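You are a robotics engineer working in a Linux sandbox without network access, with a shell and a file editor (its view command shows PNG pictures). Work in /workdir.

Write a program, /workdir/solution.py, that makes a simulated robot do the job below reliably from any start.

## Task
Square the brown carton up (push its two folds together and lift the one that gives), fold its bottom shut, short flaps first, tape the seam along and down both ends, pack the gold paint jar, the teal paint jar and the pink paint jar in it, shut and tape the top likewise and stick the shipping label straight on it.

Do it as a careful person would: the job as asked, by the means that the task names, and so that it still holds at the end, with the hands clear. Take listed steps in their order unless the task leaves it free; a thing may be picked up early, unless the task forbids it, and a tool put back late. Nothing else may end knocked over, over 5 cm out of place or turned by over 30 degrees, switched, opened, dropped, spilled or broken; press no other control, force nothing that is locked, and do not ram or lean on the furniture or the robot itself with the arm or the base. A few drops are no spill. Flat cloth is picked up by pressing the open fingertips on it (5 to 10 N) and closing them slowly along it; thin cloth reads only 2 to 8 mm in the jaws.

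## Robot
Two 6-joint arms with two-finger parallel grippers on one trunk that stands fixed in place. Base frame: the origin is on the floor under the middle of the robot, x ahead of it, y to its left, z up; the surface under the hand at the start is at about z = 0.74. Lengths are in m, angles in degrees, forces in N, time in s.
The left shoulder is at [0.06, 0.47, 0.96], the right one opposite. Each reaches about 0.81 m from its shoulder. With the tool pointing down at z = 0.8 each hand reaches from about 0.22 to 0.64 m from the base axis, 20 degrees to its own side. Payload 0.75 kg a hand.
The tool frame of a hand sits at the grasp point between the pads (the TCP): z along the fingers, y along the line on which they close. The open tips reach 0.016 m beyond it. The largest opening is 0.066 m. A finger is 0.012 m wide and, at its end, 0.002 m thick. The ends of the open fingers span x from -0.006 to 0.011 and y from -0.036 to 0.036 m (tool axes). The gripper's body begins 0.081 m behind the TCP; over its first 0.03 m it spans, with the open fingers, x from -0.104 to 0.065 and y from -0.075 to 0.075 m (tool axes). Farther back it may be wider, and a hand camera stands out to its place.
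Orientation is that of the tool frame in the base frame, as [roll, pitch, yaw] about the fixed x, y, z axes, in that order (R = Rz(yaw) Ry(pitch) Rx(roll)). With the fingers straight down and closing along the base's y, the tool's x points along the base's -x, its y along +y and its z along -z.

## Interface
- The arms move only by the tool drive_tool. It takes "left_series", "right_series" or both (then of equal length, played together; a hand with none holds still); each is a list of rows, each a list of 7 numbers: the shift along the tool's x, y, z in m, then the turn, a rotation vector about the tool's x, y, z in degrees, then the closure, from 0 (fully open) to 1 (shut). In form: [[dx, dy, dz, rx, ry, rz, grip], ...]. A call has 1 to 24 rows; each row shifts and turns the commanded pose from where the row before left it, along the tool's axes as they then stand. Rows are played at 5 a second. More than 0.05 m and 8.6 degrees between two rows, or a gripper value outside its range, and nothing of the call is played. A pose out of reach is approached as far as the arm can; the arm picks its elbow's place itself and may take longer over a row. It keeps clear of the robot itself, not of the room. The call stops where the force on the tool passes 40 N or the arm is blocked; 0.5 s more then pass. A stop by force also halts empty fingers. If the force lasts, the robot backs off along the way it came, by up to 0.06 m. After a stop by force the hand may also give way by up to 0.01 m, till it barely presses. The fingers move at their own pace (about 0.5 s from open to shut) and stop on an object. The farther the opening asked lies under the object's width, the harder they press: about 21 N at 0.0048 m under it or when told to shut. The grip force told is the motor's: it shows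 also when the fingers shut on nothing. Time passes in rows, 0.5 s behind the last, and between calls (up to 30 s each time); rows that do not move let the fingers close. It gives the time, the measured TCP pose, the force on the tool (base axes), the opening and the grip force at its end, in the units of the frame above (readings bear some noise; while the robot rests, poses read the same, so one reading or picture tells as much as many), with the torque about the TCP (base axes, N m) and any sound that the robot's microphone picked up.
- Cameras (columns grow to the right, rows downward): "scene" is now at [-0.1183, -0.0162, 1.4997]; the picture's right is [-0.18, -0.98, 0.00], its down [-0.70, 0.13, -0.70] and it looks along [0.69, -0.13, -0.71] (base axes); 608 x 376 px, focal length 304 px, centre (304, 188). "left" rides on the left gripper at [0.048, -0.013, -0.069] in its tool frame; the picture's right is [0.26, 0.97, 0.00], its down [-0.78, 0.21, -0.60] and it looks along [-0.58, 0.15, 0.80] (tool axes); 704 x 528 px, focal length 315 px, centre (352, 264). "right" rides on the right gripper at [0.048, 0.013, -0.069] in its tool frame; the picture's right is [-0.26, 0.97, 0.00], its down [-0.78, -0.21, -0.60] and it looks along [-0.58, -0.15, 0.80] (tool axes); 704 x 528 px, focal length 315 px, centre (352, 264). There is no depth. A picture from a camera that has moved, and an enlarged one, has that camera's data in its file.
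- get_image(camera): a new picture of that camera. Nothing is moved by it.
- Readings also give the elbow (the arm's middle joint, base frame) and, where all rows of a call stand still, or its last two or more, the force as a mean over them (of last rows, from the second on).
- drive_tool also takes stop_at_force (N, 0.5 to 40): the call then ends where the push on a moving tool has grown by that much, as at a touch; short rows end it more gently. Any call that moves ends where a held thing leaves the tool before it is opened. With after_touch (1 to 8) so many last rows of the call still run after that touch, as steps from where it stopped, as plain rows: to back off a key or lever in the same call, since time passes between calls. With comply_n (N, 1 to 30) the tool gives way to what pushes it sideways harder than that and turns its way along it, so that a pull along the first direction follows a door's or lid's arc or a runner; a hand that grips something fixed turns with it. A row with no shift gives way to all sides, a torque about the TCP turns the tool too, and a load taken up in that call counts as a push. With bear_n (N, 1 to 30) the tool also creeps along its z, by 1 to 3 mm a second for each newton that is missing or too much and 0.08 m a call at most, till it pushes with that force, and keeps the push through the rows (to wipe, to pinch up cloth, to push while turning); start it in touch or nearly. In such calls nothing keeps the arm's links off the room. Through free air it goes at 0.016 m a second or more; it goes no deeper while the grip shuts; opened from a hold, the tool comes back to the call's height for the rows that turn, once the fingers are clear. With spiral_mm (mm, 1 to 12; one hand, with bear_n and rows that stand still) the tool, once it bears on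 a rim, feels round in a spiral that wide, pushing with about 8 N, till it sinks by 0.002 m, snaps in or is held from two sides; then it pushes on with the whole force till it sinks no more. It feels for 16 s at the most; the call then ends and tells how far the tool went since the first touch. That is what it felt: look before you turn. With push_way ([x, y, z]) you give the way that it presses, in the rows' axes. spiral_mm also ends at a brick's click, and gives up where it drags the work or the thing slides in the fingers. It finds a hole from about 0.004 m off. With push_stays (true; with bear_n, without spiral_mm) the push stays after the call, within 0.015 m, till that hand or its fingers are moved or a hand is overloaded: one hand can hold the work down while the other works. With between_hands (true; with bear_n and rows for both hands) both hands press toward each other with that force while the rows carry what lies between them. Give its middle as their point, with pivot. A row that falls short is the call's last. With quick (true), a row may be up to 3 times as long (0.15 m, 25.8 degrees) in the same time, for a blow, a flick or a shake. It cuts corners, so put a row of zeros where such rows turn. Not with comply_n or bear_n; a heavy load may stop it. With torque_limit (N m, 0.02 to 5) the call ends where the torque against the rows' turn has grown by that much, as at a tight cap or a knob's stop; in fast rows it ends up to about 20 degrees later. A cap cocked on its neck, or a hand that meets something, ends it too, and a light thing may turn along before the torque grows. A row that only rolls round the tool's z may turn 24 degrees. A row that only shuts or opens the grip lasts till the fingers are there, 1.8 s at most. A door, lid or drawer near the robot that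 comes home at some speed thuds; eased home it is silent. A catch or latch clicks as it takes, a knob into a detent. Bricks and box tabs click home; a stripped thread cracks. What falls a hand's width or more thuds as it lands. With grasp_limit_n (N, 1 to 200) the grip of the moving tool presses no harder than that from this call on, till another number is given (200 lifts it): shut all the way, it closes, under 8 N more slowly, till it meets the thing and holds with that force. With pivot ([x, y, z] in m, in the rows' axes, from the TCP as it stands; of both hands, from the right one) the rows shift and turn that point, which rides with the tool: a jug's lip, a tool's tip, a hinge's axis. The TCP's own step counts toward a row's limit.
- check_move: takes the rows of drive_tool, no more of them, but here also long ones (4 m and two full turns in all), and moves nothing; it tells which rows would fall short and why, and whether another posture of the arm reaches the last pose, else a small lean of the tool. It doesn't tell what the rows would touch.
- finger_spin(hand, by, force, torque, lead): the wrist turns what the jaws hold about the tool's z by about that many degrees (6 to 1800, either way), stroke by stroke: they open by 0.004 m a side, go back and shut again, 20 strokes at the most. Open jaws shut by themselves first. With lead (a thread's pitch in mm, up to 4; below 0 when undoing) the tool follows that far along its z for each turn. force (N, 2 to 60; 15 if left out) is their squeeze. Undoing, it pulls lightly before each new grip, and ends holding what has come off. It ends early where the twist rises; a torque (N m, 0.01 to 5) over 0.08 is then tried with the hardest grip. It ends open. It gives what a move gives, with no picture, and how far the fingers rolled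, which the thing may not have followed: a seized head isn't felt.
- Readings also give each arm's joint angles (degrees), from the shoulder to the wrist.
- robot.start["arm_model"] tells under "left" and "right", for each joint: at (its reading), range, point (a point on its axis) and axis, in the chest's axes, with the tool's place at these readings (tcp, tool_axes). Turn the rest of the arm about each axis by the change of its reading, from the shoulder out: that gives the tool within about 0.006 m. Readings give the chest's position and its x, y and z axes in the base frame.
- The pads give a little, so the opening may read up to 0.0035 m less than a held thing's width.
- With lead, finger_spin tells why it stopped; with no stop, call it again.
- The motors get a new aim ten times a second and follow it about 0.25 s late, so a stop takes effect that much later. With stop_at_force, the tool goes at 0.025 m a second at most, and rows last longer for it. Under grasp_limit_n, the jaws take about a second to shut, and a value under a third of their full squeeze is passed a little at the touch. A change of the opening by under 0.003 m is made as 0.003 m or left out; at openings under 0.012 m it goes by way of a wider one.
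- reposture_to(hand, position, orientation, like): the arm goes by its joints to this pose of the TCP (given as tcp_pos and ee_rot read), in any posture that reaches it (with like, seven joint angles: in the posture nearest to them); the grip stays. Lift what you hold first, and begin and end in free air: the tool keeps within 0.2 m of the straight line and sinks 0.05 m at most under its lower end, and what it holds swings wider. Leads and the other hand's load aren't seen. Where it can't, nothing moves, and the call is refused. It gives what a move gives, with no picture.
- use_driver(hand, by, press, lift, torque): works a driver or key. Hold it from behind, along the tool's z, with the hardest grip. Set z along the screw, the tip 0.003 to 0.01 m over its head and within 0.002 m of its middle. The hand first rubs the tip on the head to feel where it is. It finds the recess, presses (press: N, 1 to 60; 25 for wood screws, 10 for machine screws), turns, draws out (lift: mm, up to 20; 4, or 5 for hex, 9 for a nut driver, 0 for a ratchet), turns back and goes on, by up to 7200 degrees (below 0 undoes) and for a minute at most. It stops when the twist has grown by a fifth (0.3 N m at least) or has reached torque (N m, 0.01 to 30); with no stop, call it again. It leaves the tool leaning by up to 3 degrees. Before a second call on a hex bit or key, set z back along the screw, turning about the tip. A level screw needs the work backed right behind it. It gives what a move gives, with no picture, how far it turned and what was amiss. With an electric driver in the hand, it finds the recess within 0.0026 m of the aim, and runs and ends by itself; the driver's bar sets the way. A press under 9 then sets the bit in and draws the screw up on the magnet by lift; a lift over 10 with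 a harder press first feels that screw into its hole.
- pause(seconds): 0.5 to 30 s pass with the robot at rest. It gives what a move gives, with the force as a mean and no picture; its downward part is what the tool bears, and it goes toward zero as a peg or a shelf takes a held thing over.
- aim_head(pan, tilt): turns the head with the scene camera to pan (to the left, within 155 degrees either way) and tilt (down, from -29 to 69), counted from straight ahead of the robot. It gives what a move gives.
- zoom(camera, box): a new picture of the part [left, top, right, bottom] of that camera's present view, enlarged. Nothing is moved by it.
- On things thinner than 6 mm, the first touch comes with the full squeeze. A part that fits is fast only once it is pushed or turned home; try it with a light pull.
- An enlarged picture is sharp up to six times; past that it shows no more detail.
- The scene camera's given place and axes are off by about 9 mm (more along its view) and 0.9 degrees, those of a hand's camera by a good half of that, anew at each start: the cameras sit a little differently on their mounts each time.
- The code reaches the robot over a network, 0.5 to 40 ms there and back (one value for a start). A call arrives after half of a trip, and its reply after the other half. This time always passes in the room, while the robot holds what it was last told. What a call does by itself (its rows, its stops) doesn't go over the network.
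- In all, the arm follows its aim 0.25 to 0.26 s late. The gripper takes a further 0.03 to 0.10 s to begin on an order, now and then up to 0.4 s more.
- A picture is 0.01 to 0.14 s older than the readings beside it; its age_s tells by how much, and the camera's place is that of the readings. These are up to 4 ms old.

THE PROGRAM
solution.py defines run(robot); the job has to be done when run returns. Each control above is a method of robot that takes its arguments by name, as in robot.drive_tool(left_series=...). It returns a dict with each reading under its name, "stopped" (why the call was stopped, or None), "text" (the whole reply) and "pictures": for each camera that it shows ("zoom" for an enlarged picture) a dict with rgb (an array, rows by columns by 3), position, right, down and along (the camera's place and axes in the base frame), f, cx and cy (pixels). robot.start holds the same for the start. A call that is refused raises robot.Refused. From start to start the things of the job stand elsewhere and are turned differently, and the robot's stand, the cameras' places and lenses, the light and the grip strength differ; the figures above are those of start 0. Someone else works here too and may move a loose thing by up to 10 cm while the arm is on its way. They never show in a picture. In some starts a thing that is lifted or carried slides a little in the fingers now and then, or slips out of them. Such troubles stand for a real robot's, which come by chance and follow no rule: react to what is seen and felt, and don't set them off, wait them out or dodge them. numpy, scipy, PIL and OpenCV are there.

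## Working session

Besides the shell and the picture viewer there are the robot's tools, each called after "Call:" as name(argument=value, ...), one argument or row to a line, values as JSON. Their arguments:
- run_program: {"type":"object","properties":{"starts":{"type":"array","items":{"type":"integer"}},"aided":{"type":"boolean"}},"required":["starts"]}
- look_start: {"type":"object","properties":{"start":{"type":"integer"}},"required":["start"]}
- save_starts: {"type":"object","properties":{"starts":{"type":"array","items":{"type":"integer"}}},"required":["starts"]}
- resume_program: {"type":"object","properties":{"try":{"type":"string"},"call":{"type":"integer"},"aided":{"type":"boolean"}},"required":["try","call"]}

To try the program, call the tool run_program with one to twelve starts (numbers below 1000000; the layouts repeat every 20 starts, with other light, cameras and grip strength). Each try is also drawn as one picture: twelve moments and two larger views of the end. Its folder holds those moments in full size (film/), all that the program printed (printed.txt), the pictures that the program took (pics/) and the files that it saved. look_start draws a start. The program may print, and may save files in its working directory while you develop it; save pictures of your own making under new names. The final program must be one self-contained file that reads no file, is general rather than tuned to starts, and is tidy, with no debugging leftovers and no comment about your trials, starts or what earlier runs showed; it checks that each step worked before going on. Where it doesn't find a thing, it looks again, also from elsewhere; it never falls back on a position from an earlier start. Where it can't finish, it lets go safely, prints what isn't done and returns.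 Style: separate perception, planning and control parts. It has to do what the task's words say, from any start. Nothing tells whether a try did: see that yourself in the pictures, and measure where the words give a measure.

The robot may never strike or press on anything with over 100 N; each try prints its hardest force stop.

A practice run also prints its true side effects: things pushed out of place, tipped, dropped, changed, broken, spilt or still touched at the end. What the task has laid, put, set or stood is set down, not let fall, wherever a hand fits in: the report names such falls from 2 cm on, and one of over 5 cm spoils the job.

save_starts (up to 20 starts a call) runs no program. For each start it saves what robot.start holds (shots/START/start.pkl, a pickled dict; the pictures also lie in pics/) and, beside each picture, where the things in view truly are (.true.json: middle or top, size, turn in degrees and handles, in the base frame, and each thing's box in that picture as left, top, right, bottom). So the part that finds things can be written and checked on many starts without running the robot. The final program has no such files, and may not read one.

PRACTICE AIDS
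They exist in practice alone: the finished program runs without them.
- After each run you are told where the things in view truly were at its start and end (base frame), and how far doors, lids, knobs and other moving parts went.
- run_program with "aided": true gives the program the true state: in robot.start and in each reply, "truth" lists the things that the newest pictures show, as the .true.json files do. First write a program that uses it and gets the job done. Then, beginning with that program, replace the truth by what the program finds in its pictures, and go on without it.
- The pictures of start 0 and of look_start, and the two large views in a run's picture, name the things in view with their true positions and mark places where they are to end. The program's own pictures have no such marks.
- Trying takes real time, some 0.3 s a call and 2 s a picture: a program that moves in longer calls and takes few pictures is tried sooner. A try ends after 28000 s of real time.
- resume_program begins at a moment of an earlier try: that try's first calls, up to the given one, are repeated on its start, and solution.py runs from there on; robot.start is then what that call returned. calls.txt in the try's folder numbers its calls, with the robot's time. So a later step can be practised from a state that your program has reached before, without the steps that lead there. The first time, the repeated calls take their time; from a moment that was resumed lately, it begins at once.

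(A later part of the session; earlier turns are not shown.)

```bash
cd /workdir && cat src/a_geom.py src/b_things.py src/e_control.py
```

```text
import re
from dataclasses import dataclass, replace
from functools import cached_property, lru_cache

import cv2
import numpy as np
from scipy import ndimage, optimize
from scipy.spatial.transform import Rotation

# =====================================================================================================
# Geometry
# =====================================================================================================

UP = np.array([0.0, 0.0, 1.0])


def vec(*parts):
    return np.array(parts, float)


def sin(degrees):
    return np.sin(np.radians(degrees))


def cos(degrees):
    return np.cos(np.radians(degrees))


def atan(y, x):
    return np.degrees(np.arctan2(y, x))


def norm(v):
    return float(np.linalg.norm(v))


def unit(v):
    return np.asarray(v, float) / norm(v)


def wrap(degrees, period=360):
    return (degrees + period / 2) % period - period / 2


def turn(rotation_vector):
    """Rotation matrix of a rotation vector in degrees."""
    return cv2.Rodrigues(np.radians(np.asarray(rotation_vector, float)))[0]


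def turn_of(matrix):
    return np.degrees(Rotation.from_matrix(matrix).as_rotvec())


def rx(degrees):
    return turn((degrees, 0, 0))


def ry(degrees):
    return turn((0, degrees, 0))


def rz(degrees):
    return turn((0, 0, degrees))


def axes(z, y=None, x=None):
    """Axes with the given z, and with y or x as near to the given one as that allows."""
    z = unit(z)
    if y is None:
        y = np.cross(z, x)
    x = unit(np.cross(y, z))
    return np.column_stack([x, np.cross(z, x), z])


class Pose:
    """A place and axes; also a frame in which points and other poses are given."""

    def __init__(self, p, R=np.eye(3)):
        self.p, self.R = np.array(p, float), np.array(R, float)

    def __matmul__(self, other):
        if isinstance(other, Pose):
            return Pose(self @ other.p, self.R @ other.R)
        return self.p + np.asarray(other, float) @ self.R.T

    def inverse(self):
        return Pose(-self.R.T @ self.p, self.R.T)

    def shifted(self, *shift):
        return Pose(self.p + np.ravel(shift), self.R)

    def toward(self, other, share):
        return Pose(self.p + share * (other.p - self.p), self.R @ turn(share * turn_of(self.R.T @ other.R)))

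    @property
    def yaw(self):
        return atan(self.R[1, 0], self.R[0, 0])


# ----- the arms ---------------------------------------------------------------------------------------

HANDS = ("left", "right")
SIDE = {"left": 1, "right": -1}
UPPER_ARM, FOREARM, HAND, ELBOW_OFFSET = 0.3059, 0.3, 0.1997, 11.31
JOINT_RANGE = np.array([[-175, 175], [-104, 70], [2, 178], [-175, 175], [-105, 126], [-175, 175]], float)


def shoulder(hand):
    return vec(0.06, 0.47 * SIDE[hand], 0.96)


def tool_at(hand, joints):
    """Forward kinematics."""
    swing, lift, elbow, twist, bend, roll = joints
    s = -SIDE[hand]
    forearm = rz(s * swing) @ ry(lift + elbow - 90)
    wrist = shoulder(hand) + rz(s * swing) @ ry(lift + ELBOW_OFFSET) @ UP * UPPER_ARM + forearm[:, 0] * FOREARM
    R = forearm @ rx(s * twist) @ ry(bend) @ rx(s * roll) @ ry(90)
    return Pose(wrist + R[:, 2] * HAND, R)


def joints_for(hand, pose):
    """Inverse kinematics with the elbow up and the wrist bent forward, for a pose within reach."""
    s = -SIDE[hand]
    wrist = pose.p - pose.R[:, 2] * HAND - shoulder(hand)
    swing, out, reach = atan(wrist[1], wrist[0]), norm(wrist[:2]), norm(wrist)
    inner = np.degrees(np.arccos((UPPER_ARM ** 2 + reach ** 2 - FOREARM ** 2) / (2 * UPPER_ARM * reach)))
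    lean = atan(out, wrist[2]) - inner
    pitch = atan(UPPER_ARM * cos(lean) - wrist[2], out - UPPER_ARM * sin(lean))
    M = (rz(swing) @ ry(pitch)).T @ pose.R @ ry(-90)
    bend = np.degrees(np.arccos(np.clip(M[0, 0], -1, 1)))
    lift = lean - ELBOW_OFFSET
    return vec(s * swing, lift, pitch + 90 - lift, s * atan(M[1, 0], -M[2, 0]), bend, s * atan(M[0, 1], M[0, 2]))


def within_reach(hand, pose):
    """The pose itself, or the nearest one with the same axes that the arm reaches."""
    wrist = pose @ (0, 0, -HAND) - shoulder(hand)
    return pose.shifted(unit(wrist) * np.clip(norm(wrist), 0.06, UPPER_ARM + FOREARM - 0.006) - wrist)


def flip_wrist(joints):
    """The other posture of the wrist for the same pose."""
    return wrap(joints * vec(1, 1, 1, 1, -1, 1) + vec(0, 0, 0, 180, 0, 180))


def joints_near(hand, pose, like):
    joints = joints_for(hand, within_reach(hand, pose))
    return min((joints, flip_wrist(joints)), key=lambda option: norm(option - like))


def between(poses, step=0.02, swing=5.0):
    """The poses with more of them in between."""
    path = [poses[0]]
    for first, second in zip(poses, poses[1:]):
        way = first.inverse() @ second
        count = int(np.ceil(max(norm(way.p) / step, norm(turn_of(way.R)) / swing, 1e-9)))
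        path += [first.toward(second, (k + 1) / count) for k in range(count)]
    return path


def wrist_travel(hand, first, second):
    """Degrees that the forearm would twist between two poses at its fastest pace; it whirls near a straight wrist."""
    twists = [joints_for(hand, within_reach(hand, first.toward(second, k / 4)))[3] for k in range(5)]
    return 4 * np.abs(wrap(np.diff(twists), 180)).max()


def postures(hand, poses):
    """The joints along the poses, for each of the wrist's two postures; the arm keeps the one that it begins in."""
    joints = np.array([joints_for(hand, within_reach(hand, pose)) for pose in poses])
    return [np.unwrap(each, period=360, axis=0) for each in (joints, flip_wrist(joints))]


def joint_spare(joints):
    """Degrees to the nearest joint limit."""
    return float(np.minimum(joints - JOINT_RANGE[:, 0], JOINT_RANGE[:, 1] - joints).min())
# ----- the things -------------------------------------------------------------------------------------
# A shape is a list of convex parts, each an array of its corners.

TABLE = 0.74
PLATE_FRONT, PLATE_REAR, PLATE_SIDE, PLATE_TOP = 0.18, -0.24, 0.605, 0.83
JARS = ("gold", "teal", "pink")
JAR_RADIUS, JAR_HEIGHT = 0.024, 0.064
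LENGTH, WIDTH, DEPTH, FLAP, CARD = 0.22, 0.15, 0.096, 0.075, 0.0035
LABEL_LENGTH, LABEL_WIDTH, FEEDER_TOP = 0.114, 0.076, 0.815


def block(xs, ys, zs):
    return np.array([(x, y, z) for x in xs for y in ys for z in zs], float)


def cylinder(x, y, radius, zs):
    return np.array([(x + radius * cos(a), y + radius * sin(a), z) for a in range(0, 360, 15) for z in zs])


def placed(pose, shape):
    return [pose @ part for part in shape]


def on_table(x, y, yaw=0.0, height=0.0):
    return Pose((x, y, TABLE + height), rz(yaw))


JAR = [cylinder(0, 0, 0.0238, (0.003, 0.043)), cylinder(0, 0, 0.0225, (0.05, JAR_HEIGHT))]
LABEL = [block((-LABEL_LENGTH / 2, LABEL_LENGTH / 2), (-LABEL_WIDTH / 2, LABEL_WIDTH / 2), (0,))]
FEEDER = [block((-0.034, 0.086), (-0.06, 0.06), (TABLE - FEEDER_TOP, 0))]
LEAFLET = [np.array([(x, y, z) for x, z in ((0, 0), (0.134, 0.265)) for y in (-0.21, 0.21)])]
LEAFLET_BULK = [block((0.134 * k / 10, 0.19), (-0.21, 0.21), (0, 0.265 * (k + 0.5) / 10)) for k in range(10)]
PLATE = [block((PLATE_REAR, PLATE_FRONT), (-PLATE_SIDE, PLATE_SIDE), (PLATE_TOP - 0.03, PLATE_TOP))]

# The tape gun's frame: from the middle of the roller, x toward the nose, z up as the gun lies on the table.
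GUN_AXIS_HEIGHT = 0.029
GUN_ROLL = [cylinder(-0.108, 0.06, 0.054, (-0.023, 0.025))]
GUN_RED = [cylinder(-0.108, 0.06, 0.037, (0.026,)), block((-0.291, -0.166), (0.0235, 0.0435), (-0.017, 0.017))]
GUN = GUN_ROLL + GUN_RED + [cylinder(0, 0, 0.012, (-0.026, 0.026))]

# How far the short and the long flaps of one end are folded in.
FLAPS_OPEN, SHORTS_IN, FLAPS_SHUT = (0, 0), (93, 0), (93, 90)
STANDING, LYING, UPSIDE_DOWN = 0, -90, -180
FLAT_SKEW = 88.0


def wall_frame(kind, side, skew):
    """The middle of a wall's inner face, y outward. Side 1 is the left short wall and the far long one."""
    if kind == "short":
        return Pose((-side * LENGTH / 2, 0, 0), rz(90 * side - skew))
    return Pose(side * WIDTH / 2 * vec(sin(skew), cos(skew), 0), rz(90 - 90 * side))


HINGE_HEIGHT = {"short": DEPTH / 2 - 0.004, "long": DEPTH / 2}


@lru_cache(maxsize=64)
def carton_panels(skew, flaps, other_flaps):
    panels = []
    for index, (kind, span) in enumerate((("short", WIDTH), ("long", LENGTH))):
        flap = block((0.0025 - span / 2, span / 2 - 0.0025), (0, CARD), (0, FLAP))
        parts = [block((-span / 2, span / 2), (0, CARD), (-DEPTH / 2, DEPTH / 2))]
        parts += [(Pose((0, 0, HINGE_HEIGHT[kind]), rx(angles[index])) @ flap) * (1, 1, end)
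                  for end, angles in ((1, flaps), (-1, other_flaps))]
        panels += [wall_frame(kind, side, skew) @ part for side in (1, -1) for part in parts]
    return np.array(panels)


@dataclass(frozen=True)
class Carton:
    """The carton, resting on the table.

    Its frame lies in its middle, with x along the seam toward the right hand and z toward the end that is worked on.
    That end is up while it stands and toward the robot while it lies. Skew is how far it is from square.
    """

    x: float
    y: float
    heading: float = 0.0
    roll: float = STANDING
    skew: float = 0.0
    flaps: tuple = FLAPS_OPEN
    other_flaps: tuple = FLAPS_OPEN

    def but(self, **changes):
        return replace(self, **changes)

    def at(self, place):
        return self.but(x=place[0], y=place[1], heading=place[2])

    def toward(self, other, share):
        return self.but(**{name: getattr(self, name) + share * (getattr(other, name) - getattr(self, name))
                           for name in ("x", "y", "heading", "roll", "skew")})

    @property
    def place(self):
        return vec(self.x, self.y, self.heading)

    @property
    def p(self):
        return self.pose.p

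    @cached_property
    def pose(self):
        R = rz(self.heading) @ ry(self.roll) @ rz(-90)
        return Pose((self.x, self.y, TABLE - (carton_panels(self.skew, self.flaps, self.other_flaps) @ R[2]).min()), R)

    @property
    def shape(self):
        return self.pose @ carton_panels(self.skew, self.flaps, self.other_flaps)

    @property
    def rim(self):
        return self.pose @ Pose((0, 0, DEPTH / 2))

    def hinge(self, kind, hand):
        """On the crease of the flap that this hand works: y outward, z along the open flap."""
        return self.pose @ wall_frame(kind, SIDE[hand], self.skew) @ Pose((0, CARD / 2, HINGE_HEIGHT[kind]))

    @property
    def floor(self):
        """While it lies: on the table under the middle of its lower wall, x away from the robot."""
        return on_table(self.x, self.y, self.heading) @ Pose((0, WIDTH / 2 * sin(self.skew), 0))

    def skewed(self, skew):
        """While it lies: with another skew and the lower wall left in its place."""
        x, y, _ = self.floor @ (0, -WIDTH / 2 * sin(skew), 0)
        return self.but(x=x, y=y, skew=skew)
# =====================================================================================================
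# Control
# =====================================================================================================

OPEN, SHUT = 0.0, 1.0
FULL_OPENING = 0.066
MOST_ROWS = 24
EASING = (0.015, 0.006, 0.002)


class Trouble(Exception):
    """A step did not work."""


def closure(opening):
    return 1 - opening / FULL_OPENING


def both(way):
    return {hand: way(hand) for hand in HANDS}


class Arm:
    """Turns wanted poses into rows. Each joint is led by its friction and its sag, so that it gets there."""

    def __init__(self, hand, pose, joints):
        self.hand, self.grip, self.trim = hand, OPEN, np.zeros(6)
        self.restart(pose, joints)

    def restart(self, pose, joints):
        self.want = self.sent = pose
        self.joints, self.way = joints_near(self.hand, pose, joints), np.zeros(6)

    def led(self):
        """What to ask for so that the tool comes to rest at the wanted pose."""
        out = norm((self.want @ (0, 0, -0.1) - shoulder(self.hand))[:2])
        friction = vec(0.14, 0.12 + 2.1 * out, 0.46, 0.18, 0.25, 0.2)
        sag = vec(0, 3.35 * out - 0.27, 0.42, 0, 0, 0)
        return tool_at(self.hand, self.joints + self.way * friction - sag - self.trim)

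    def row_to(self, pose, grip):
        joints = joints_near(self.hand, pose, self.joints)
        self.way = np.clip(self.way + wrap(joints - self.joints) / 0.15, -1, 1)
        self.want, self.joints, self.grip = pose, joints, grip
        step = self.sent.inverse() @ self.led()
        shift, rotation = step.p, turn_of(step.R)
        share = min(1, 0.049 / max(norm(shift), 1e-9), 8.5 / max(norm(rotation), 1e-9))
        self.sent = self.sent @ Pose(share * shift, turn(share * rotation))
        return [float(x) for x in (*(share * shift), *(share * rotation), grip)]

    def learn_trim(self, measured):
        joints = joints_near(self.hand, measured, self.joints)
        self.trim = np.clip(self.trim + 0.8 * wrap(joints - self.joints), -2.5, 2.5)
        self.joints = joints


class Arms:
    """Moves the hands through poses in the base frame."""

    def __init__(self, robot):
        self.robot, self.reading, self.sounds = robot, robot.start, []
        self.arms = both(lambda hand: Arm(hand, self.pose(hand), self.joints(hand)))

    def call(self, name, **arguments):
        self.reading = getattr(self.robot, name)(**arguments)
        for line in self.reading["text"].splitlines():
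            if line.startswith("heard:"):
                self.sounds += line[6:].replace(",", " ").split()

    def pose(self, hand):
        R = Rotation.from_euler("xyz", self.reading[hand + "_ee_rot"], degrees=True).as_matrix()
        return Pose(self.reading[hand + "_tcp_pos"], R)

    def joints(self, hand):
        return np.delete(self.reading[hand + "_joint angles"], 2)

    def tip(self, hand):
        return self.pose(hand) @ FINGERTIP

    def want(self, hand):
        return self.arms[hand].want

    def lag(self, hand):
        """What the hand is short of the wanted place; it grows with the push on what the hand touches."""
        return self.want(hand).p - self.pose(hand).p

    def force(self, hand):
        return vec(*self.reading[hand + "_ft_force"])

    def opening(self, hand):
        return self.reading[hand + "_width"]

    def play(self, rows, **arguments):
        """Plays rows of a pose and a closure for each hand that moves."""
        while rows:
            series = {hand + "_series": [self.arms[hand].row_to(*row[hand]) for row in rows[:MOST_ROWS]] for hand in rows[0]}
            self.call("drive_tool", **series, **arguments)
            stopped = self.reading["stopped"]
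            for hand in rows[0]:
                arm = self.arms[hand]
                if stopped:
                    arm.restart(self.pose(hand), self.joints(hand))
                elif f"{hand} hand out of reach" in self.reading["text"]:
                    arm.restart(self.pose(hand), self.joints(hand))
                    arm.sent = arm.led()
                arm.joints = joints_near(hand, arm.want, self.joints(hand))
            if stopped and "left the tool" not in stopped:
                raise Trouble("a hand met something")
            row = re.search(r"row (\d+)", stopped or "")
            rows = rows[min(int(row[1]), max(len(rows) - 1, 1)) if row else MOST_ROWS:]

    def move(self, step=0.03, swing=6.0, **arguments):
        """left, right: a pose, a closure or a list of these; both lists are played together, entry by entry."""
        paths = {hand: arguments.pop(hand) for hand in HANDS if hand in arguments}
        paths = {hand: path if isinstance(path, list) else [path] for hand, path in paths.items()}
        now = {hand: (self.want(hand), self.arms[hand].grip) for hand in paths}
        rows, last = [], max(map(len, paths.values())) - 1
        for index in range(last + 1):
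            goal, count, size = {}, 1, 0
            for hand, path in paths.items():
                entry, (pose, grip) = path[min(index, len(path) - 1)], now[hand]
                goal[hand] = (entry, grip) if isinstance(entry, Pose) else (pose, entry)
                way = pose.inverse() @ goal[hand][0]
                shift, angle = norm(way.p), norm(turn_of(way.R))
                needed = max(shift / step, angle / swing, wrist_travel(hand, pose, goal[hand][0]) / 9)
                count, size = max(count, int(np.ceil(needed - 1e-6))), max(size, shift + 0.003 * angle)
            shares = [(k + 1) / count for k in range(count)]
            if index == last:
                shares[-1:] = [1 - left / size for left in EASING if left < 0.7 * size / count] + [1]
            rows += [{hand: (now[hand][0].toward(pose, share), grip) for hand, (pose, grip) in goal.items()}
                     for share in shares]
            now = goal
        self.play(rows, **arguments)

    def glide(self, pace=1.0, **ways):
        """left, right: lists of joints, between which each joint turns evenly."""
        rows, now = [], {hand: self.arms[hand].joints for hand in ways}
        for leg in zip(*ways.values()):
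            goal = dict(zip(ways, leg))
            count = max(rows_between(hand, now[hand], goal[hand], pace) for hand in ways)
            shares = [(k + 1) / count for k in range(count)]
            rows += [{hand: (tool_at(hand, now[hand] + share * (goal[hand] - now[hand])), self.arms[hand].grip)
                      for hand in ways} for share in shares]
            now = goal
        self.play(rows)

    def park(self, *hands):
        """Takes the hands up and out to the sides, and there brings the robot's own aim into step with ours."""
        hands = hands or HANDS
        for hand in hands:
            self.arms[hand].trim = np.zeros(6)
        self.glide(**{hand: way_out(hand, self.arms[hand].joints) for hand in hands})
        for hand in hands:
            pose, joints = self.want(hand), self.arms[hand].joints
            self.call("reposture_to", hand=hand, position=pose.p.tolist(), like=np.insert(joints, 2, 0).tolist(),
                      orientation=Rotation.from_matrix(pose.R).as_euler("xyz", degrees=True).tolist())
            self.arms[hand].restart(pose, joints)

    def approach(self, grip, **paths):
        """From the sides to the first pose of each path, in a posture from which the rest can be played."""
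        for hand in paths:
            self.arms[hand].grip = grip
        self.glide(**{hand: way_in(hand, path) for hand, path in paths.items()})

    def settle(self, *hands):
        """In free air: takes out what is left between the wanted and the read pose."""
        for _ in range(2):
            off = [hand for hand in hands if norm(self.lag(hand)) > 0.003]
            for hand in off:
                self.arms[hand].learn_trim(self.pose(hand))
            if off:
                self.move(**{hand: self.want(hand) for hand in off})

    def feel(self, reach, lag=0.0032, together=False, **ways):
        """Moves each hand on along its way till it is held back; if together, all go on till all are."""
        for _ in range(int(reach / 0.004) + 1):
            free = [hand for hand, way in ways.items() if self.lag(hand) @ way < lag]
            if not free:
                return
            self.move(**{hand: self.want(hand).shifted(0.004 * ways[hand]) for hand in (ways if together else free)})
        raise Trouble("a hand felt nothing where it should")
```

```bash
cd /workdir && cat src/d_plan.py
```

```text
# =====================================================================================================
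# Planning
# =====================================================================================================

DOWN = axes(-UP, y=(0, 1, 0))
FINGERTIP = vec(0.002, 0, 0.016)


def aimed(azimuth, tilt):
    """Fingers down, and tilted to point toward the azimuth."""
    return rz(azimuth) @ ry(-tilt) @ DOWN


def tip_at(point, R):
    """The tool's pose that puts the middle of the fingertips at the point."""
    return Pose(np.asarray(point) - R @ FINGERTIP, R)


def bearing(hand, point):
    return atan(*(point - shoulder(hand))[1::-1])


def stretch(hand, pose):
    return norm(pose @ (0, 0, -HAND) - shoulder(hand))


def eased(hand, pose, limit=0.58):
    """The pose, leant about the fingertips toward the shoulder as far as the arm's reach needs it."""
    tip = pose @ FINGERTIP
    axis = unit(np.cross(-pose.R[:, 2], shoulder(hand) - tip))
    leant = (tip_at(tip, turn(degrees * axis) @ pose.R) for degrees in range(0, 46, 3))
    return min(leant, key=lambda each: max(stretch(hand, each), limit))


# ----- where the hands go at the carton ---------------------------------------------------------------

FOLD_TILT = {"left": 36, "right": 33}
LEANING_SKEW, HELD_SKEW, HANGING_SKEW, OVERBENT_SKEW = 37.0, 15.0, 26.0, -57.0


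def at_fold(floor, hand, y, z, tilt=None):
    """The shut fingers beside the lying carton, their thin edge along its fold."""
    tilt = FOLD_TILT[hand] if tilt is None else tilt
    return floor @ tip_at((0, y, z), axes((0, -SIDE[hand] * sin(tilt), -cos(tilt)), x=(-1, 0, 0)))


def fold_y(hand):
    return LENGTH / 2 if hand == "left" else -LENGTH / 2 - WIDTH


def beside_fold(floor, hand, gap, z, tilt=None):
    return at_fold(floor, hand, fold_y(hand) + SIDE[hand] * gap, z, tilt)


def on_arc(floor, angle, push=0.0, inward=0.0, z=0.007):
    """The right hand in the fold that rises."""
    radius = WIDTH - inward
    return at_fold(floor, "right", -LENGTH / 2 - 0.002 - radius * cos(angle) + push, z + radius * sin(angle))


def raising(floor, angle, along, z=0.0):
    """The left hand in its fold, which it lifts along the wall's slope."""
    point = LENGTH / 2 + 0.0015 - along * cos(angle) + 0.002 * sin(angle), z + along * sin(angle)
    return at_fold(floor, "left", *point, tilt=np.interp(along, (0, 0.015, 0.035, 0.06), (36, 42, 50, 58)))


def pinch(carton, hand, out, back=0.0, tilt=None, slant=0.0, aside=0.0, deep=0.02):
    """The grip on the edge of a short flap that is bent out. The hand tilts outward and slants along the edge."""
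    s, tilt = SIDE[hand], out if tilt is None else tilt
    edge = carton.hinge("short", hand) @ Pose((0, 0, 0), rx(-out)) @ Pose((s * aside, 0, FLAP), rx(out - tilt))
    z = vec(-s * sin(slant), 0, -cos(slant))
    return edge @ Pose((deep - back) * z, axes(z, y=(0, s, 0)))


def by_short_flap(carton, hand, out, back=0.0, tilt=None):
    """The grip by which the standing carton is carried."""
    return pinch(carton, hand, out, back, tilt, slant=0 if hand == "left" else -18)


def standing_up(lying, standing, slant):
    """The left hand's ways to the lying carton's near flap and round with it. Its grip takes out some skew."""
    def grip(carton, out, back=0.0):
        return pinch(carton, "left", out, back, slant=slant, aside=0.058 - 0.011 / cos(slant), deep=0.03)

    cartons = turning(lying.but(skew=HELD_SKEW), standing)
    return ([Pose(grip(lying, 0, back).p, grip(cartons[0], 0).R) for back in (0.06, 0.035, 0)],
            [grip(carton, out).shifted(0, 0, up) for out, (carton, up) in
             enumerate(zip(cartons, (0.01, 0.025, 0.03, 0.03, 0.03, 0.03, 0.022)))])


def turning(first, last, count=6):
    return [first.toward(last, k / count) for k in range(count + 1)]


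def behind_flap(carton, kind, hand, angle, radius, slack, up=0.0):
    """The point behind a flap that is folded in by the angle, in its hinge's frame."""
    off = CARD + slack * cos(min(angle, 90))
    return vec(0, -CARD / 2 - radius * sin(angle) + off * cos(angle), radius * cos(angle) + off * sin(angle) + up)


def push_short(carton, hand, angle, radius=0.052, up=0.0):
    R = axes((0, -sin(25), -cos(25)), x=(0, -1, 0))
    point = behind_flap(carton, "short", hand, angle, radius, 0.006, up)
    return carton.hinge("short", hand) @ Pose(point - R @ (0, 0, FINGERTIP[2]), R)


def crimp(carton, hand, y, z):
    """The open jaws astride the short wall and its flap."""
    return carton.hinge("short", hand) @ tip_at((-0.018, y, z), axes((-sin(12), 0, -cos(12)), x=(1, 0, 0)))


HOLD_AT = -0.045


def on_seam(carton, across, z):
    """The left hand over the seam, its jaws across it."""
    rim = carton.rim
    R = eased("left", tip_at(rim @ (HOLD_AT, 0, -0.013), aimed(rim.yaw - 22, 30)), 0.575).R
    return tip_at(rim @ (HOLD_AT, across, z), R)


def push_long(carton, hand, angle, radius=None, up=0.0):
    hinge = carton.hinge("long", hand)
    if hand == "left":
        radius = 0.052 if radius is None else radius
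        slack = 0.002 + (FLAP - radius) * 0.4 * cos(min(angle * 1.6, 90)) / max(cos(angle), 0.3)
        point = behind_flap(carton, "long", hand, angle, radius, slack, up)
        return tip_at(hinge @ (point + (HOLD_AT, 0, 0)), on_seam(carton, 0, 0).R)
    point = behind_flap(carton, "long", hand, angle, 0.045 if radius is None else radius, 0.004, up)
    return hinge @ tip_at(point - (HOLD_AT + 0.016, 0, 0), rz(28) @ axes((0, -sin(41), -cos(41)), x=(1, 0, 0)))


def beside_seam(carton, along, across, z):
    """The left hand on its flap, leaning out of the tape gun's way."""
    return carton.rim @ tip_at((along, across, z), rx(-45) @ aimed(0, 10))


def hug(carton, hand, first, last, gap, lift=0.0):
    """The open fingertips on a short wall, set for a move from the first carton to the last."""
    out = vec(-SIDE[hand], 0, 0)
    down = unit(-first.pose.R[2] - last.pose.R[2])
    R = axes(down * sin(42) - out * cos(42), x=down + out)
    middle = vec(0, 0, 0.008 if first.roll == LYING else 0)
    return (carton.pose @ Pose(middle + out * (LENGTH / 2 + CARD + gap) - R @ (-0.006, 0, 0.016), R)).shifted(0, 0, lift)


# ----- the jars ---------------------------------------------------------------------------------------

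JAR_GRIP = 0.061
# Where each jar is let down and where it ends, along and across the seam, and the hand's azimuth and tilt.
BERTHS = (((0, 0.036), (-0.002, 0.053), 0, 15), ((0, -0.036), (-0.002, -0.053), 180, 15), ((0.024, 0), (0.006, 0), 180, 8))


def jar_grip(foot, azimuth, tilt, up=0.0):
    return Pose(foot + (JAR_GRIP + up) * UP, aimed(azimuth, tilt))


def tilt_for(hand, *feet):
    """The least tilt with which the hand reaches jars at these places."""
    return min(range(0, 46, 5), key=lambda tilt: max(
        0.575, *(stretch(hand, jar_grip(foot, bearing(hand, foot), tilt, up)) for foot in feet for up in (0, 0.09))))


def in_berth(carton, berth, spot, up):
    floor = carton.pose @ (*spot, 0)
    return jar_grip(vec(*floor[:2], TABLE + CARD), carton.heading + berth[2], berth[3], up)


# ----- the tape gun -----------------------------------------------------------------------------------

def handle_grip(pitch, along=-0.197, across=0.0315, up=-0.006):
    """The tool in the gun's frame."""
    return Pose((along, across, up), axes((sin(pitch), 0, -cos(pitch)), y=(0, -1, 0)))


# The gun is taken at 35 degrees, and swings down in the jaws till it rests against the hand.
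TAKING_GRIP, WORKING_GRIP = handle_grip(35), handle_grip(49, -0.205, 0.035, -0.008)


def gun_pickup(gun):
    """The ways down to the handle, up with the gun on its nose, and round till its roll faces the work."""
    grip = gun @ TAKING_GRIP.p
    yaw = max(gun.yaw, bearing("right", grip) + 16)

    def at(pitch, swing=0.0, up=0.0, lag=0.0):
        nose = rz(yaw + swing) @ ry(pitch) @ (vec(0.012, 0.0315, -GUN_AXIS_HEIGHT) - TAKING_GRIP.p)
        return Pose((*grip[:2], TABLE - nose[2] + up), rz(yaw + swing) @ ry(lag) @ TAKING_GRIP.R)

    return ([at(0, up=0.065), at(0)], [at(pitch, pitch / 2) for pitch in (10, 20, 30, 34)],
            [at(pitch, swing, up, pitch - 26) for pitch, swing, up in
             ((50, 35, 0.05), (65, 70, 0.1), (65, 100, 0.14), (65, 130, 0.14))])


def roller_at(carton, along, z, lean, across=0.0):
    """The gun's frame with the roller over the seam; the handle leans toward the robot."""
    return carton.rim @ Pose((along, across, z), ry(-lean) @ np.column_stack([(0, 0, -1), (1, 0, 0), (0, -1, 0)]))


TAPE_ROUTE = ((0.17, 0.03, -10), (0.15, -0.025, -25), (0.11, -0.025, -25), (0.1, 0.035, 8), (0.1, 0.01, 8),
              (-0.095, 0.01, 8), (-0.138, 0.025, 50), (-0.135, -0.015, 68), (-0.12, -0.045, 66), (-0.16, 0.06, 15))


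# ----- the label --------------------------------------------------------------------------------------

LABEL_PINCH = -0.04


def label_grip(label, tilt, along=0.0, up=0.0, back=0.0, azimuth=0.0):
    """The jaws above and below the label's near end."""
    R = rz(azimuth) @ ry(tilt) @ axes((1, 0, 0), y=UP)
    return label @ Pose(vec(LABEL_PINCH + along, 0, up) - R @ (FINGERTIP + (0, 0, back)), R)


def label_place(carton):
    """On the left half of the top, lying along the seam."""
    return carton.rim @ Pose((0, 0.031, 0.002))


def on_label(label, along, across, z):
    return label @ tip_at((along, across, z), rz(135) @ aimed(0, 25))


# ----- room to move -----------------------------------------------------------------------------------

# Balls (x, y, z, radius) that fill a hand, in its tool frame, and the tape gun, in its own.
HAND_BALLS = np.array([(0, 0.057, -0.092, 0.02), (0, -0.057, -0.092, 0.02), (0, 0.025, -0.098, 0.028),
                       (0, -0.025, -0.098, 0.028), (-0.082, 0, -0.108, 0.03), (-0.045, 0, -0.11, 0.026),
                       (0.052, 0.013, -0.072, 0.014), (0.052, -0.013, -0.072, 0.014), (0, 0, -0.14, 0.035),
                       (0, 0, -0.2, 0.045), (0.002, 0, -0.045, 0.022), (0.002, 0, -0.015, 0.012), (0.002, 0, 0.01, 0.004)])
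GUN_BALLS = np.array([(-0.108 + 0.028 * cos(a), 0.06 + 0.028 * sin(a), 0, 0.031) for a in range(0, 360, 60)]
                     + [(x, 0.033, 0, 0.019) for x in (-0.18, -0.23, -0.275)] + [(0, 0, z, 0.015) for z in (-0.015, 0.015)])


def balls_at(pose, balls):
    return np.column_stack([pose @ balls[:, :3], balls[:, 3]])


def arm_balls(hand, pose, joints):
    """The hand and the forearm."""
    wrist = pose @ (0, 0, -HAND)
    elbow = shoulder(hand) + rz(-SIDE[hand] * joints[0]) @ ry(joints[1] + ELBOW_OFFSET) @ UP * UPPER_ARM
    forearm = [(*(wrist + share * (elbow - wrist)), 0.035) for share in (0.25, 0.5)]
    return np.vstack([balls_at(pose, HAND_BALLS), forearm])


def carton_balls(carton):
    corners = carton.shape[:, [0, 1, 4, 5]]
    points = np.concatenate([corners, (corners + corners[:, [2, 3, 0, 1]]) / 2]).reshape(-1, 3)
    return np.column_stack([points, np.zeros(len(points))])


def shortfall(have, comfortable):
    return np.maximum(0.0, 1 - have / comfortable) ** 2


class Room:
    """What stands about on the table, as columns, and how hard it makes a move."""

    CELL, CORNER, CELLS = 0.008, vec(0.0, -0.9, TABLE), (110, 230, 40)

    def __init__(self, shape, table_edge):
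        self.table_edge = table_edge
        heights = np.zeros(self.CELLS[:2], np.float32)
        for part in sorted(PLATE + list(shape), key=lambda part: part[:, 2].max()):
            corners = np.int32((part[:, 1::-1] - self.CORNER[1::-1]) / self.CELL * 16)
            cv2.fillConvexPoly(heights, cv2.convexHull(corners), part[:, 2].max() - TABLE, cv2.LINE_8, 4)
        solid = np.arange(self.CELLS[2]) * self.CELL < heights[..., None]
        self.distance = (ndimage.distance_transform_edt(~solid) - ndimage.distance_transform_edt(solid)) * self.CELL

    def gap(self, balls):
        cells = ((balls[:, :3] - self.CORNER) / self.CELL).T
        return (ndimage.map_coordinates(self.distance, cells, order=1, mode="nearest") - balls[:, 3]).min()

    def carton_strain(self, *cartons):
        """About 1 where the carton touches something or comes near to falling off the table."""
        return max(shortfall(self.gap(carton_balls(carton)), 0.025) + shortfall(carton.x - self.table_edge - 0.065, 0.025)
                   for carton in cartons)

    def strain(self, hand, poses, grip=None, comfortable=0.025):
        """About 1 where the arm, going through the poses, touches something or is at the end of its reach or a joint."""
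        options = postures(hand, poses)
        balls = [arm_balls(hand, pose, joints) for pose, joints in zip(poses, options[0])]
        balls += [balls_at(pose @ grip.inverse(), GUN_BALLS) for pose in poses if grip is not None]
        return (shortfall(self.gap(np.vstack(balls)), comfortable)
                + shortfall(0.602 - max(stretch(hand, pose) for pose in poses), 0.025)
                + shortfall(max(map(joint_spare, options)), 12))

    def both(self, way):
        return sum(self.strain(hand, way(hand)) for hand in HANDS)


def easiest(strain, usual, steps, *others):
    """The numbers near the usual ones with the least strain; the search also sets out from the others."""
    def score(x):
        return -strain(x) - 0.004 * np.sum(((x - usual) / steps) ** 2)

    return max((climb(score, start, steps, 2) for start in (usual, *others)), key=lambda result: result[1])[0]


# ----- the ways to and from the work ------------------------------------------------------------------

CLEAR_HEIGHT = 1.03
PARKED = vec(-45, -20, 85)


def raised(hand, joints):
    """The joints that hold the hand as these do, but above everything on the table."""
    pose = tool_at(hand, joints)
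    balls = balls_at(pose, HAND_BALLS)
    pose = pose.shifted(0, 0, max(0.0, CLEAR_HEIGHT - (balls[:, 2] - balls[:, 3]).min()))
    wrist = pose @ (0, 0, -HAND) - shoulder(hand)
    excess = norm(wrist[:2]) - np.sqrt(0.575 ** 2 - wrist[2] ** 2)
    pose = pose.shifted(-unit(wrist * (1, 1, 0)) * max(0.0, excess))
    return np.clip(joints_near(hand, pose, joints), JOINT_RANGE[:, 0] + 3, JOINT_RANGE[:, 1] - 3)


def way_out(hand, joints):
    """Up, and out to the side, where the arm hides nothing."""
    up = raised(hand, joints)
    return [up, np.r_[PARKED, up[3:]]]


def rows_between(hand, first, last, pace):
    """How many rows it takes to turn the joints evenly from the first to the last."""
    poses = [tool_at(hand, first + k / 8 * (last - first)) for k in range(9)]
    steps = [before.inverse() @ after for before, after in zip(poses, poses[1:])]
    return int(max(np.abs(last - first).max() / 9, *(8 * max(norm(s.p) / 0.042, norm(turn_of(s.R)) / 7.5) for s in steps)) / pace) + 1


def posture_for(hand, path):
    """Joints for the first pose from which the path can be played, with the forearm twisted little if that will do."""
    return max(postures(hand, between(path)), key=lambda joints: min(joint_spare(joints), 20) - abs(joints[0, 3]) / 30)[0]


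def way_in(hand, path):
    """From the side to the first pose of a path."""
    joints = posture_for(hand, path)
    return way_out(hand, joints)[::-1] + [joints]


# ----- the places at which the work is done -----------------------------------------------------------

def plan_parking(room, bare, foot):
    """The nearest spot out of the work's way for a jar; bare tells how much of a spot's ground is bare table."""
    spots = [vec(x, y, TABLE) for x in np.arange(room.table_edge + 0.06, 0.5, 0.02) for y in np.arange(0.3, 0.8, 0.02)]
    free = [spot for spot in spots if room.gap(np.array([(*spot[:2], TABLE + 0.03, 0)])) > 0.075 and bare(spot) > 0.9]
    return min(free, key=lambda spot: norm(spot - foot) + abs(spot[0] - 0.36), default=None)


def opening_strain(room, flat, along):
    floor, leaning = flat.floor @ Pose((along, 0, 0)), flat.skewed(LEANING_SKEW)
    ways = {"left": [beside_fold(floor, "left", 0.018, 0), raising(floor, 80, 0.035), raising(floor, 115, 0.06)],
            "right": [beside_fold(floor, "right", 0.018, 0), on_arc(floor, 60), on_arc(floor, 115)]}
    return (room.carton_strain(flat, flat.skewed(-26.0)) + room.both(ways.get) + shortfall(0.045 - abs(along), 0.035)
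            + min(room.strain("left", standing_up(leaning, leaning, slant)[0]) for slant in (45, 57)))


def plan_opening(room, flat):
    """Where the flat carton is opened, which is where it lies if that will do, and how far along the folds."""
    along = easiest(lambda x: opening_strain(room, flat, x[0]), vec(0), vec(0.01))[0]
    if opening_strain(room, flat, along) < 0.15:
        return flat, along
    best = easiest(lambda x: opening_strain(room, flat.at(x), x[3]), vec(*flat.place, 0), vec(0.02, 0.04, 8, 0.01),
                   vec(max(0.35, room.table_edge + 0.12), max(flat.y, -0.17), 0, 0))
    return flat.at(best), best[3]


def sliding_strain(room, flat, goal, tilts, along):
    floors = [carton.floor @ Pose((along, 0, 0)) for carton in (flat, goal)]
    return shortfall(0.1 - abs(along), 0.04) + sum(
        room.strain(hand, [beside_fold(floor, hand, 0.016, 0, tilt) for floor in floors]) for hand, tilt in zip(HANDS, tilts))


def plan_sliding(room, flat, goal):
    """The two hands' tilts, and their place along the folds."""
    *tilts, along = easiest(lambda x: sliding_strain(room, flat, goal, x[:2], x[2]), vec(22, 22, 0), vec(5, 5, 0.02))
    return dict(zip(HANDS, tilts)), along


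def carrying_strain(room, carton):
    return room.both(lambda hand: [by_short_flap(carton, hand, 10, 0.045)])


def standing_strain(room, lying, standing, slant):
    return (room.carton_strain(*turning(lying, standing, 3))
            + room.strain("left", sum(standing_up(lying, standing, slant), [])) + carrying_strain(room, standing))


def plan_standing(room, lying):
    """Where the lying carton is stood up, and the hand's slant for it."""
    standing = lying.but(roll=STANDING, skew=HANGING_SKEW)
    best = easiest(lambda x: standing_strain(room, lying, standing.at(x), x[3]), vec(0.36, -0.02, 25, 45), vec(0.015, 0.03, 6, 3))
    return standing.at(best), best[3]


def plan_overbending(room, carton, skew):
    """Where the carton is bent to that skew."""
    bent = carton.but(skew=skew)
    return bent.at(easiest(lambda x: room.carton_strain(bent.at(x)) + carrying_strain(room, bent.at(x)),
                           vec(0.37, -0.05, 25 + skew / 2), vec(0.015, 0.03, 6)))


def taping_strain(room, carton):
    shut = carton.but(flaps=FLAPS_SHUT)
    left = [on_seam(shut, 0, -0.013), push_long(carton, "left", -30, 0.07, 0.03), beside_seam(shut, 0, 0.05, 0)]
    right = [push_long(carton, "right", -30, 0.07, 0.03), push_long(carton, "right", 90)]
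    return (room.carton_strain(carton) + room.strain("left", left) + room.strain("right", right)
            + room.strain("right", [roller_at(shut, *point) @ WORKING_GRIP for point in TAPE_ROUTE], WORKING_GRIP)
            + carrying_strain(room, carton)
            + room.both(lambda hand: [push_short(carton, hand, -25, 0.06), push_short(carton, hand, 97)])
            + room.both(lambda hand: [crimp(carton, hand, -0.015, z) for z in (0.055, -0.025)]))


def hug_strain(room, first, last):
    way = turning(first, last, 2)
    return room.carton_strain(*way) + room.both(
        lambda hand: [hug(way[0], hand, first, last, 0.035), hug(way[1], hand, first, last, 0, 0.022),
                      hug(way[2], hand, first, last, 0.035)])


def lying_after(taped):
    """The carton with its taped end up, told from its open end."""
    return taped.but(roll=UPSIDE_DOWN, flaps=FLAPS_OPEN, other_flaps=FLAPS_SHUT)


def plan_taping(room, carton):
    """Where the standing carton is shut and taped."""
    def strain(x):
        upside_down = lying_after(carton.at(x))
        turned = upside_down.but(roll=LYING)
        tipping = room.both(lambda hand: [hug(upside_down, hand, upside_down, turned, 0.035)])
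        return taping_strain(room, carton.at(x)) + (tipping if carton.other_flaps == FLAPS_OPEN else 0)

    return carton.at(easiest(strain, vec(0.385, -0.11, 52), vec(0.015, 0.03, 5)))


def packing_strain(room, carton):
    berths = sum(room.strain("left", [in_berth(carton, berth, berth[0], 0.19), in_berth(carton, berth, berth[1], 0)])
                 for berth in BERTHS)
    return berths + carrying_strain(room, carton)


def plan_jar_azimuth(room, carton, berth, foot):
    """The hand's azimuth at the jar, from which it gets to the berth within its joints' range."""
    def strain(azimuth):
        way = [jar_grip(foot, azimuth, berth[3], up) for up in (0, 0.19)] + [in_berth(carton, berth, berth[0], 0.19)]
        return room.strain("left", between(way, 0.1, 30)) + 0.05 * (wrap(azimuth - carton.heading - berth[2]) / 180) ** 2

    return min(range(-180, 180, 15), key=strain)


def plan_hug(room, carton):
    """Where the next quarter turn of the carton ends."""
    turned = carton.but(roll=carton.roll + 90)
    upright = carton.but(roll=STANDING)

    def strain(x):
        if turned.roll == STANDING:
            return hug_strain(room, carton, turned.at(x)) + packing_strain(room, turned.at(x))
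        return hug_strain(room, carton, turned.at(x)) + hug_strain(room, turned.at(x), upright.at(x))

    usual = vec(0.385, 0.02, 0) if turned.roll == STANDING else vec(0.4, -0.03, 10)
    return turned.at(easiest(strain, usual, vec(0.015, 0.04, 8)))


def label_route(label, tilt, azimuth):
    return [label_grip(label, tilt, back=0.04, azimuth=azimuth), label_grip(label, tilt, azimuth=azimuth),
            label_grip(label, tilt, -0.06, 0.04, azimuth=azimuth)]


def plan_label(room, label):
    """The hand's tilt and azimuth for taking the label, and the strain of it."""
    def strain(x):
        return room.strain("left", label_route(label, *x), comfortable=0.015)

    best = easiest(strain, vec(15, 0), vec(3, 4))
    return best, strain(best)
```

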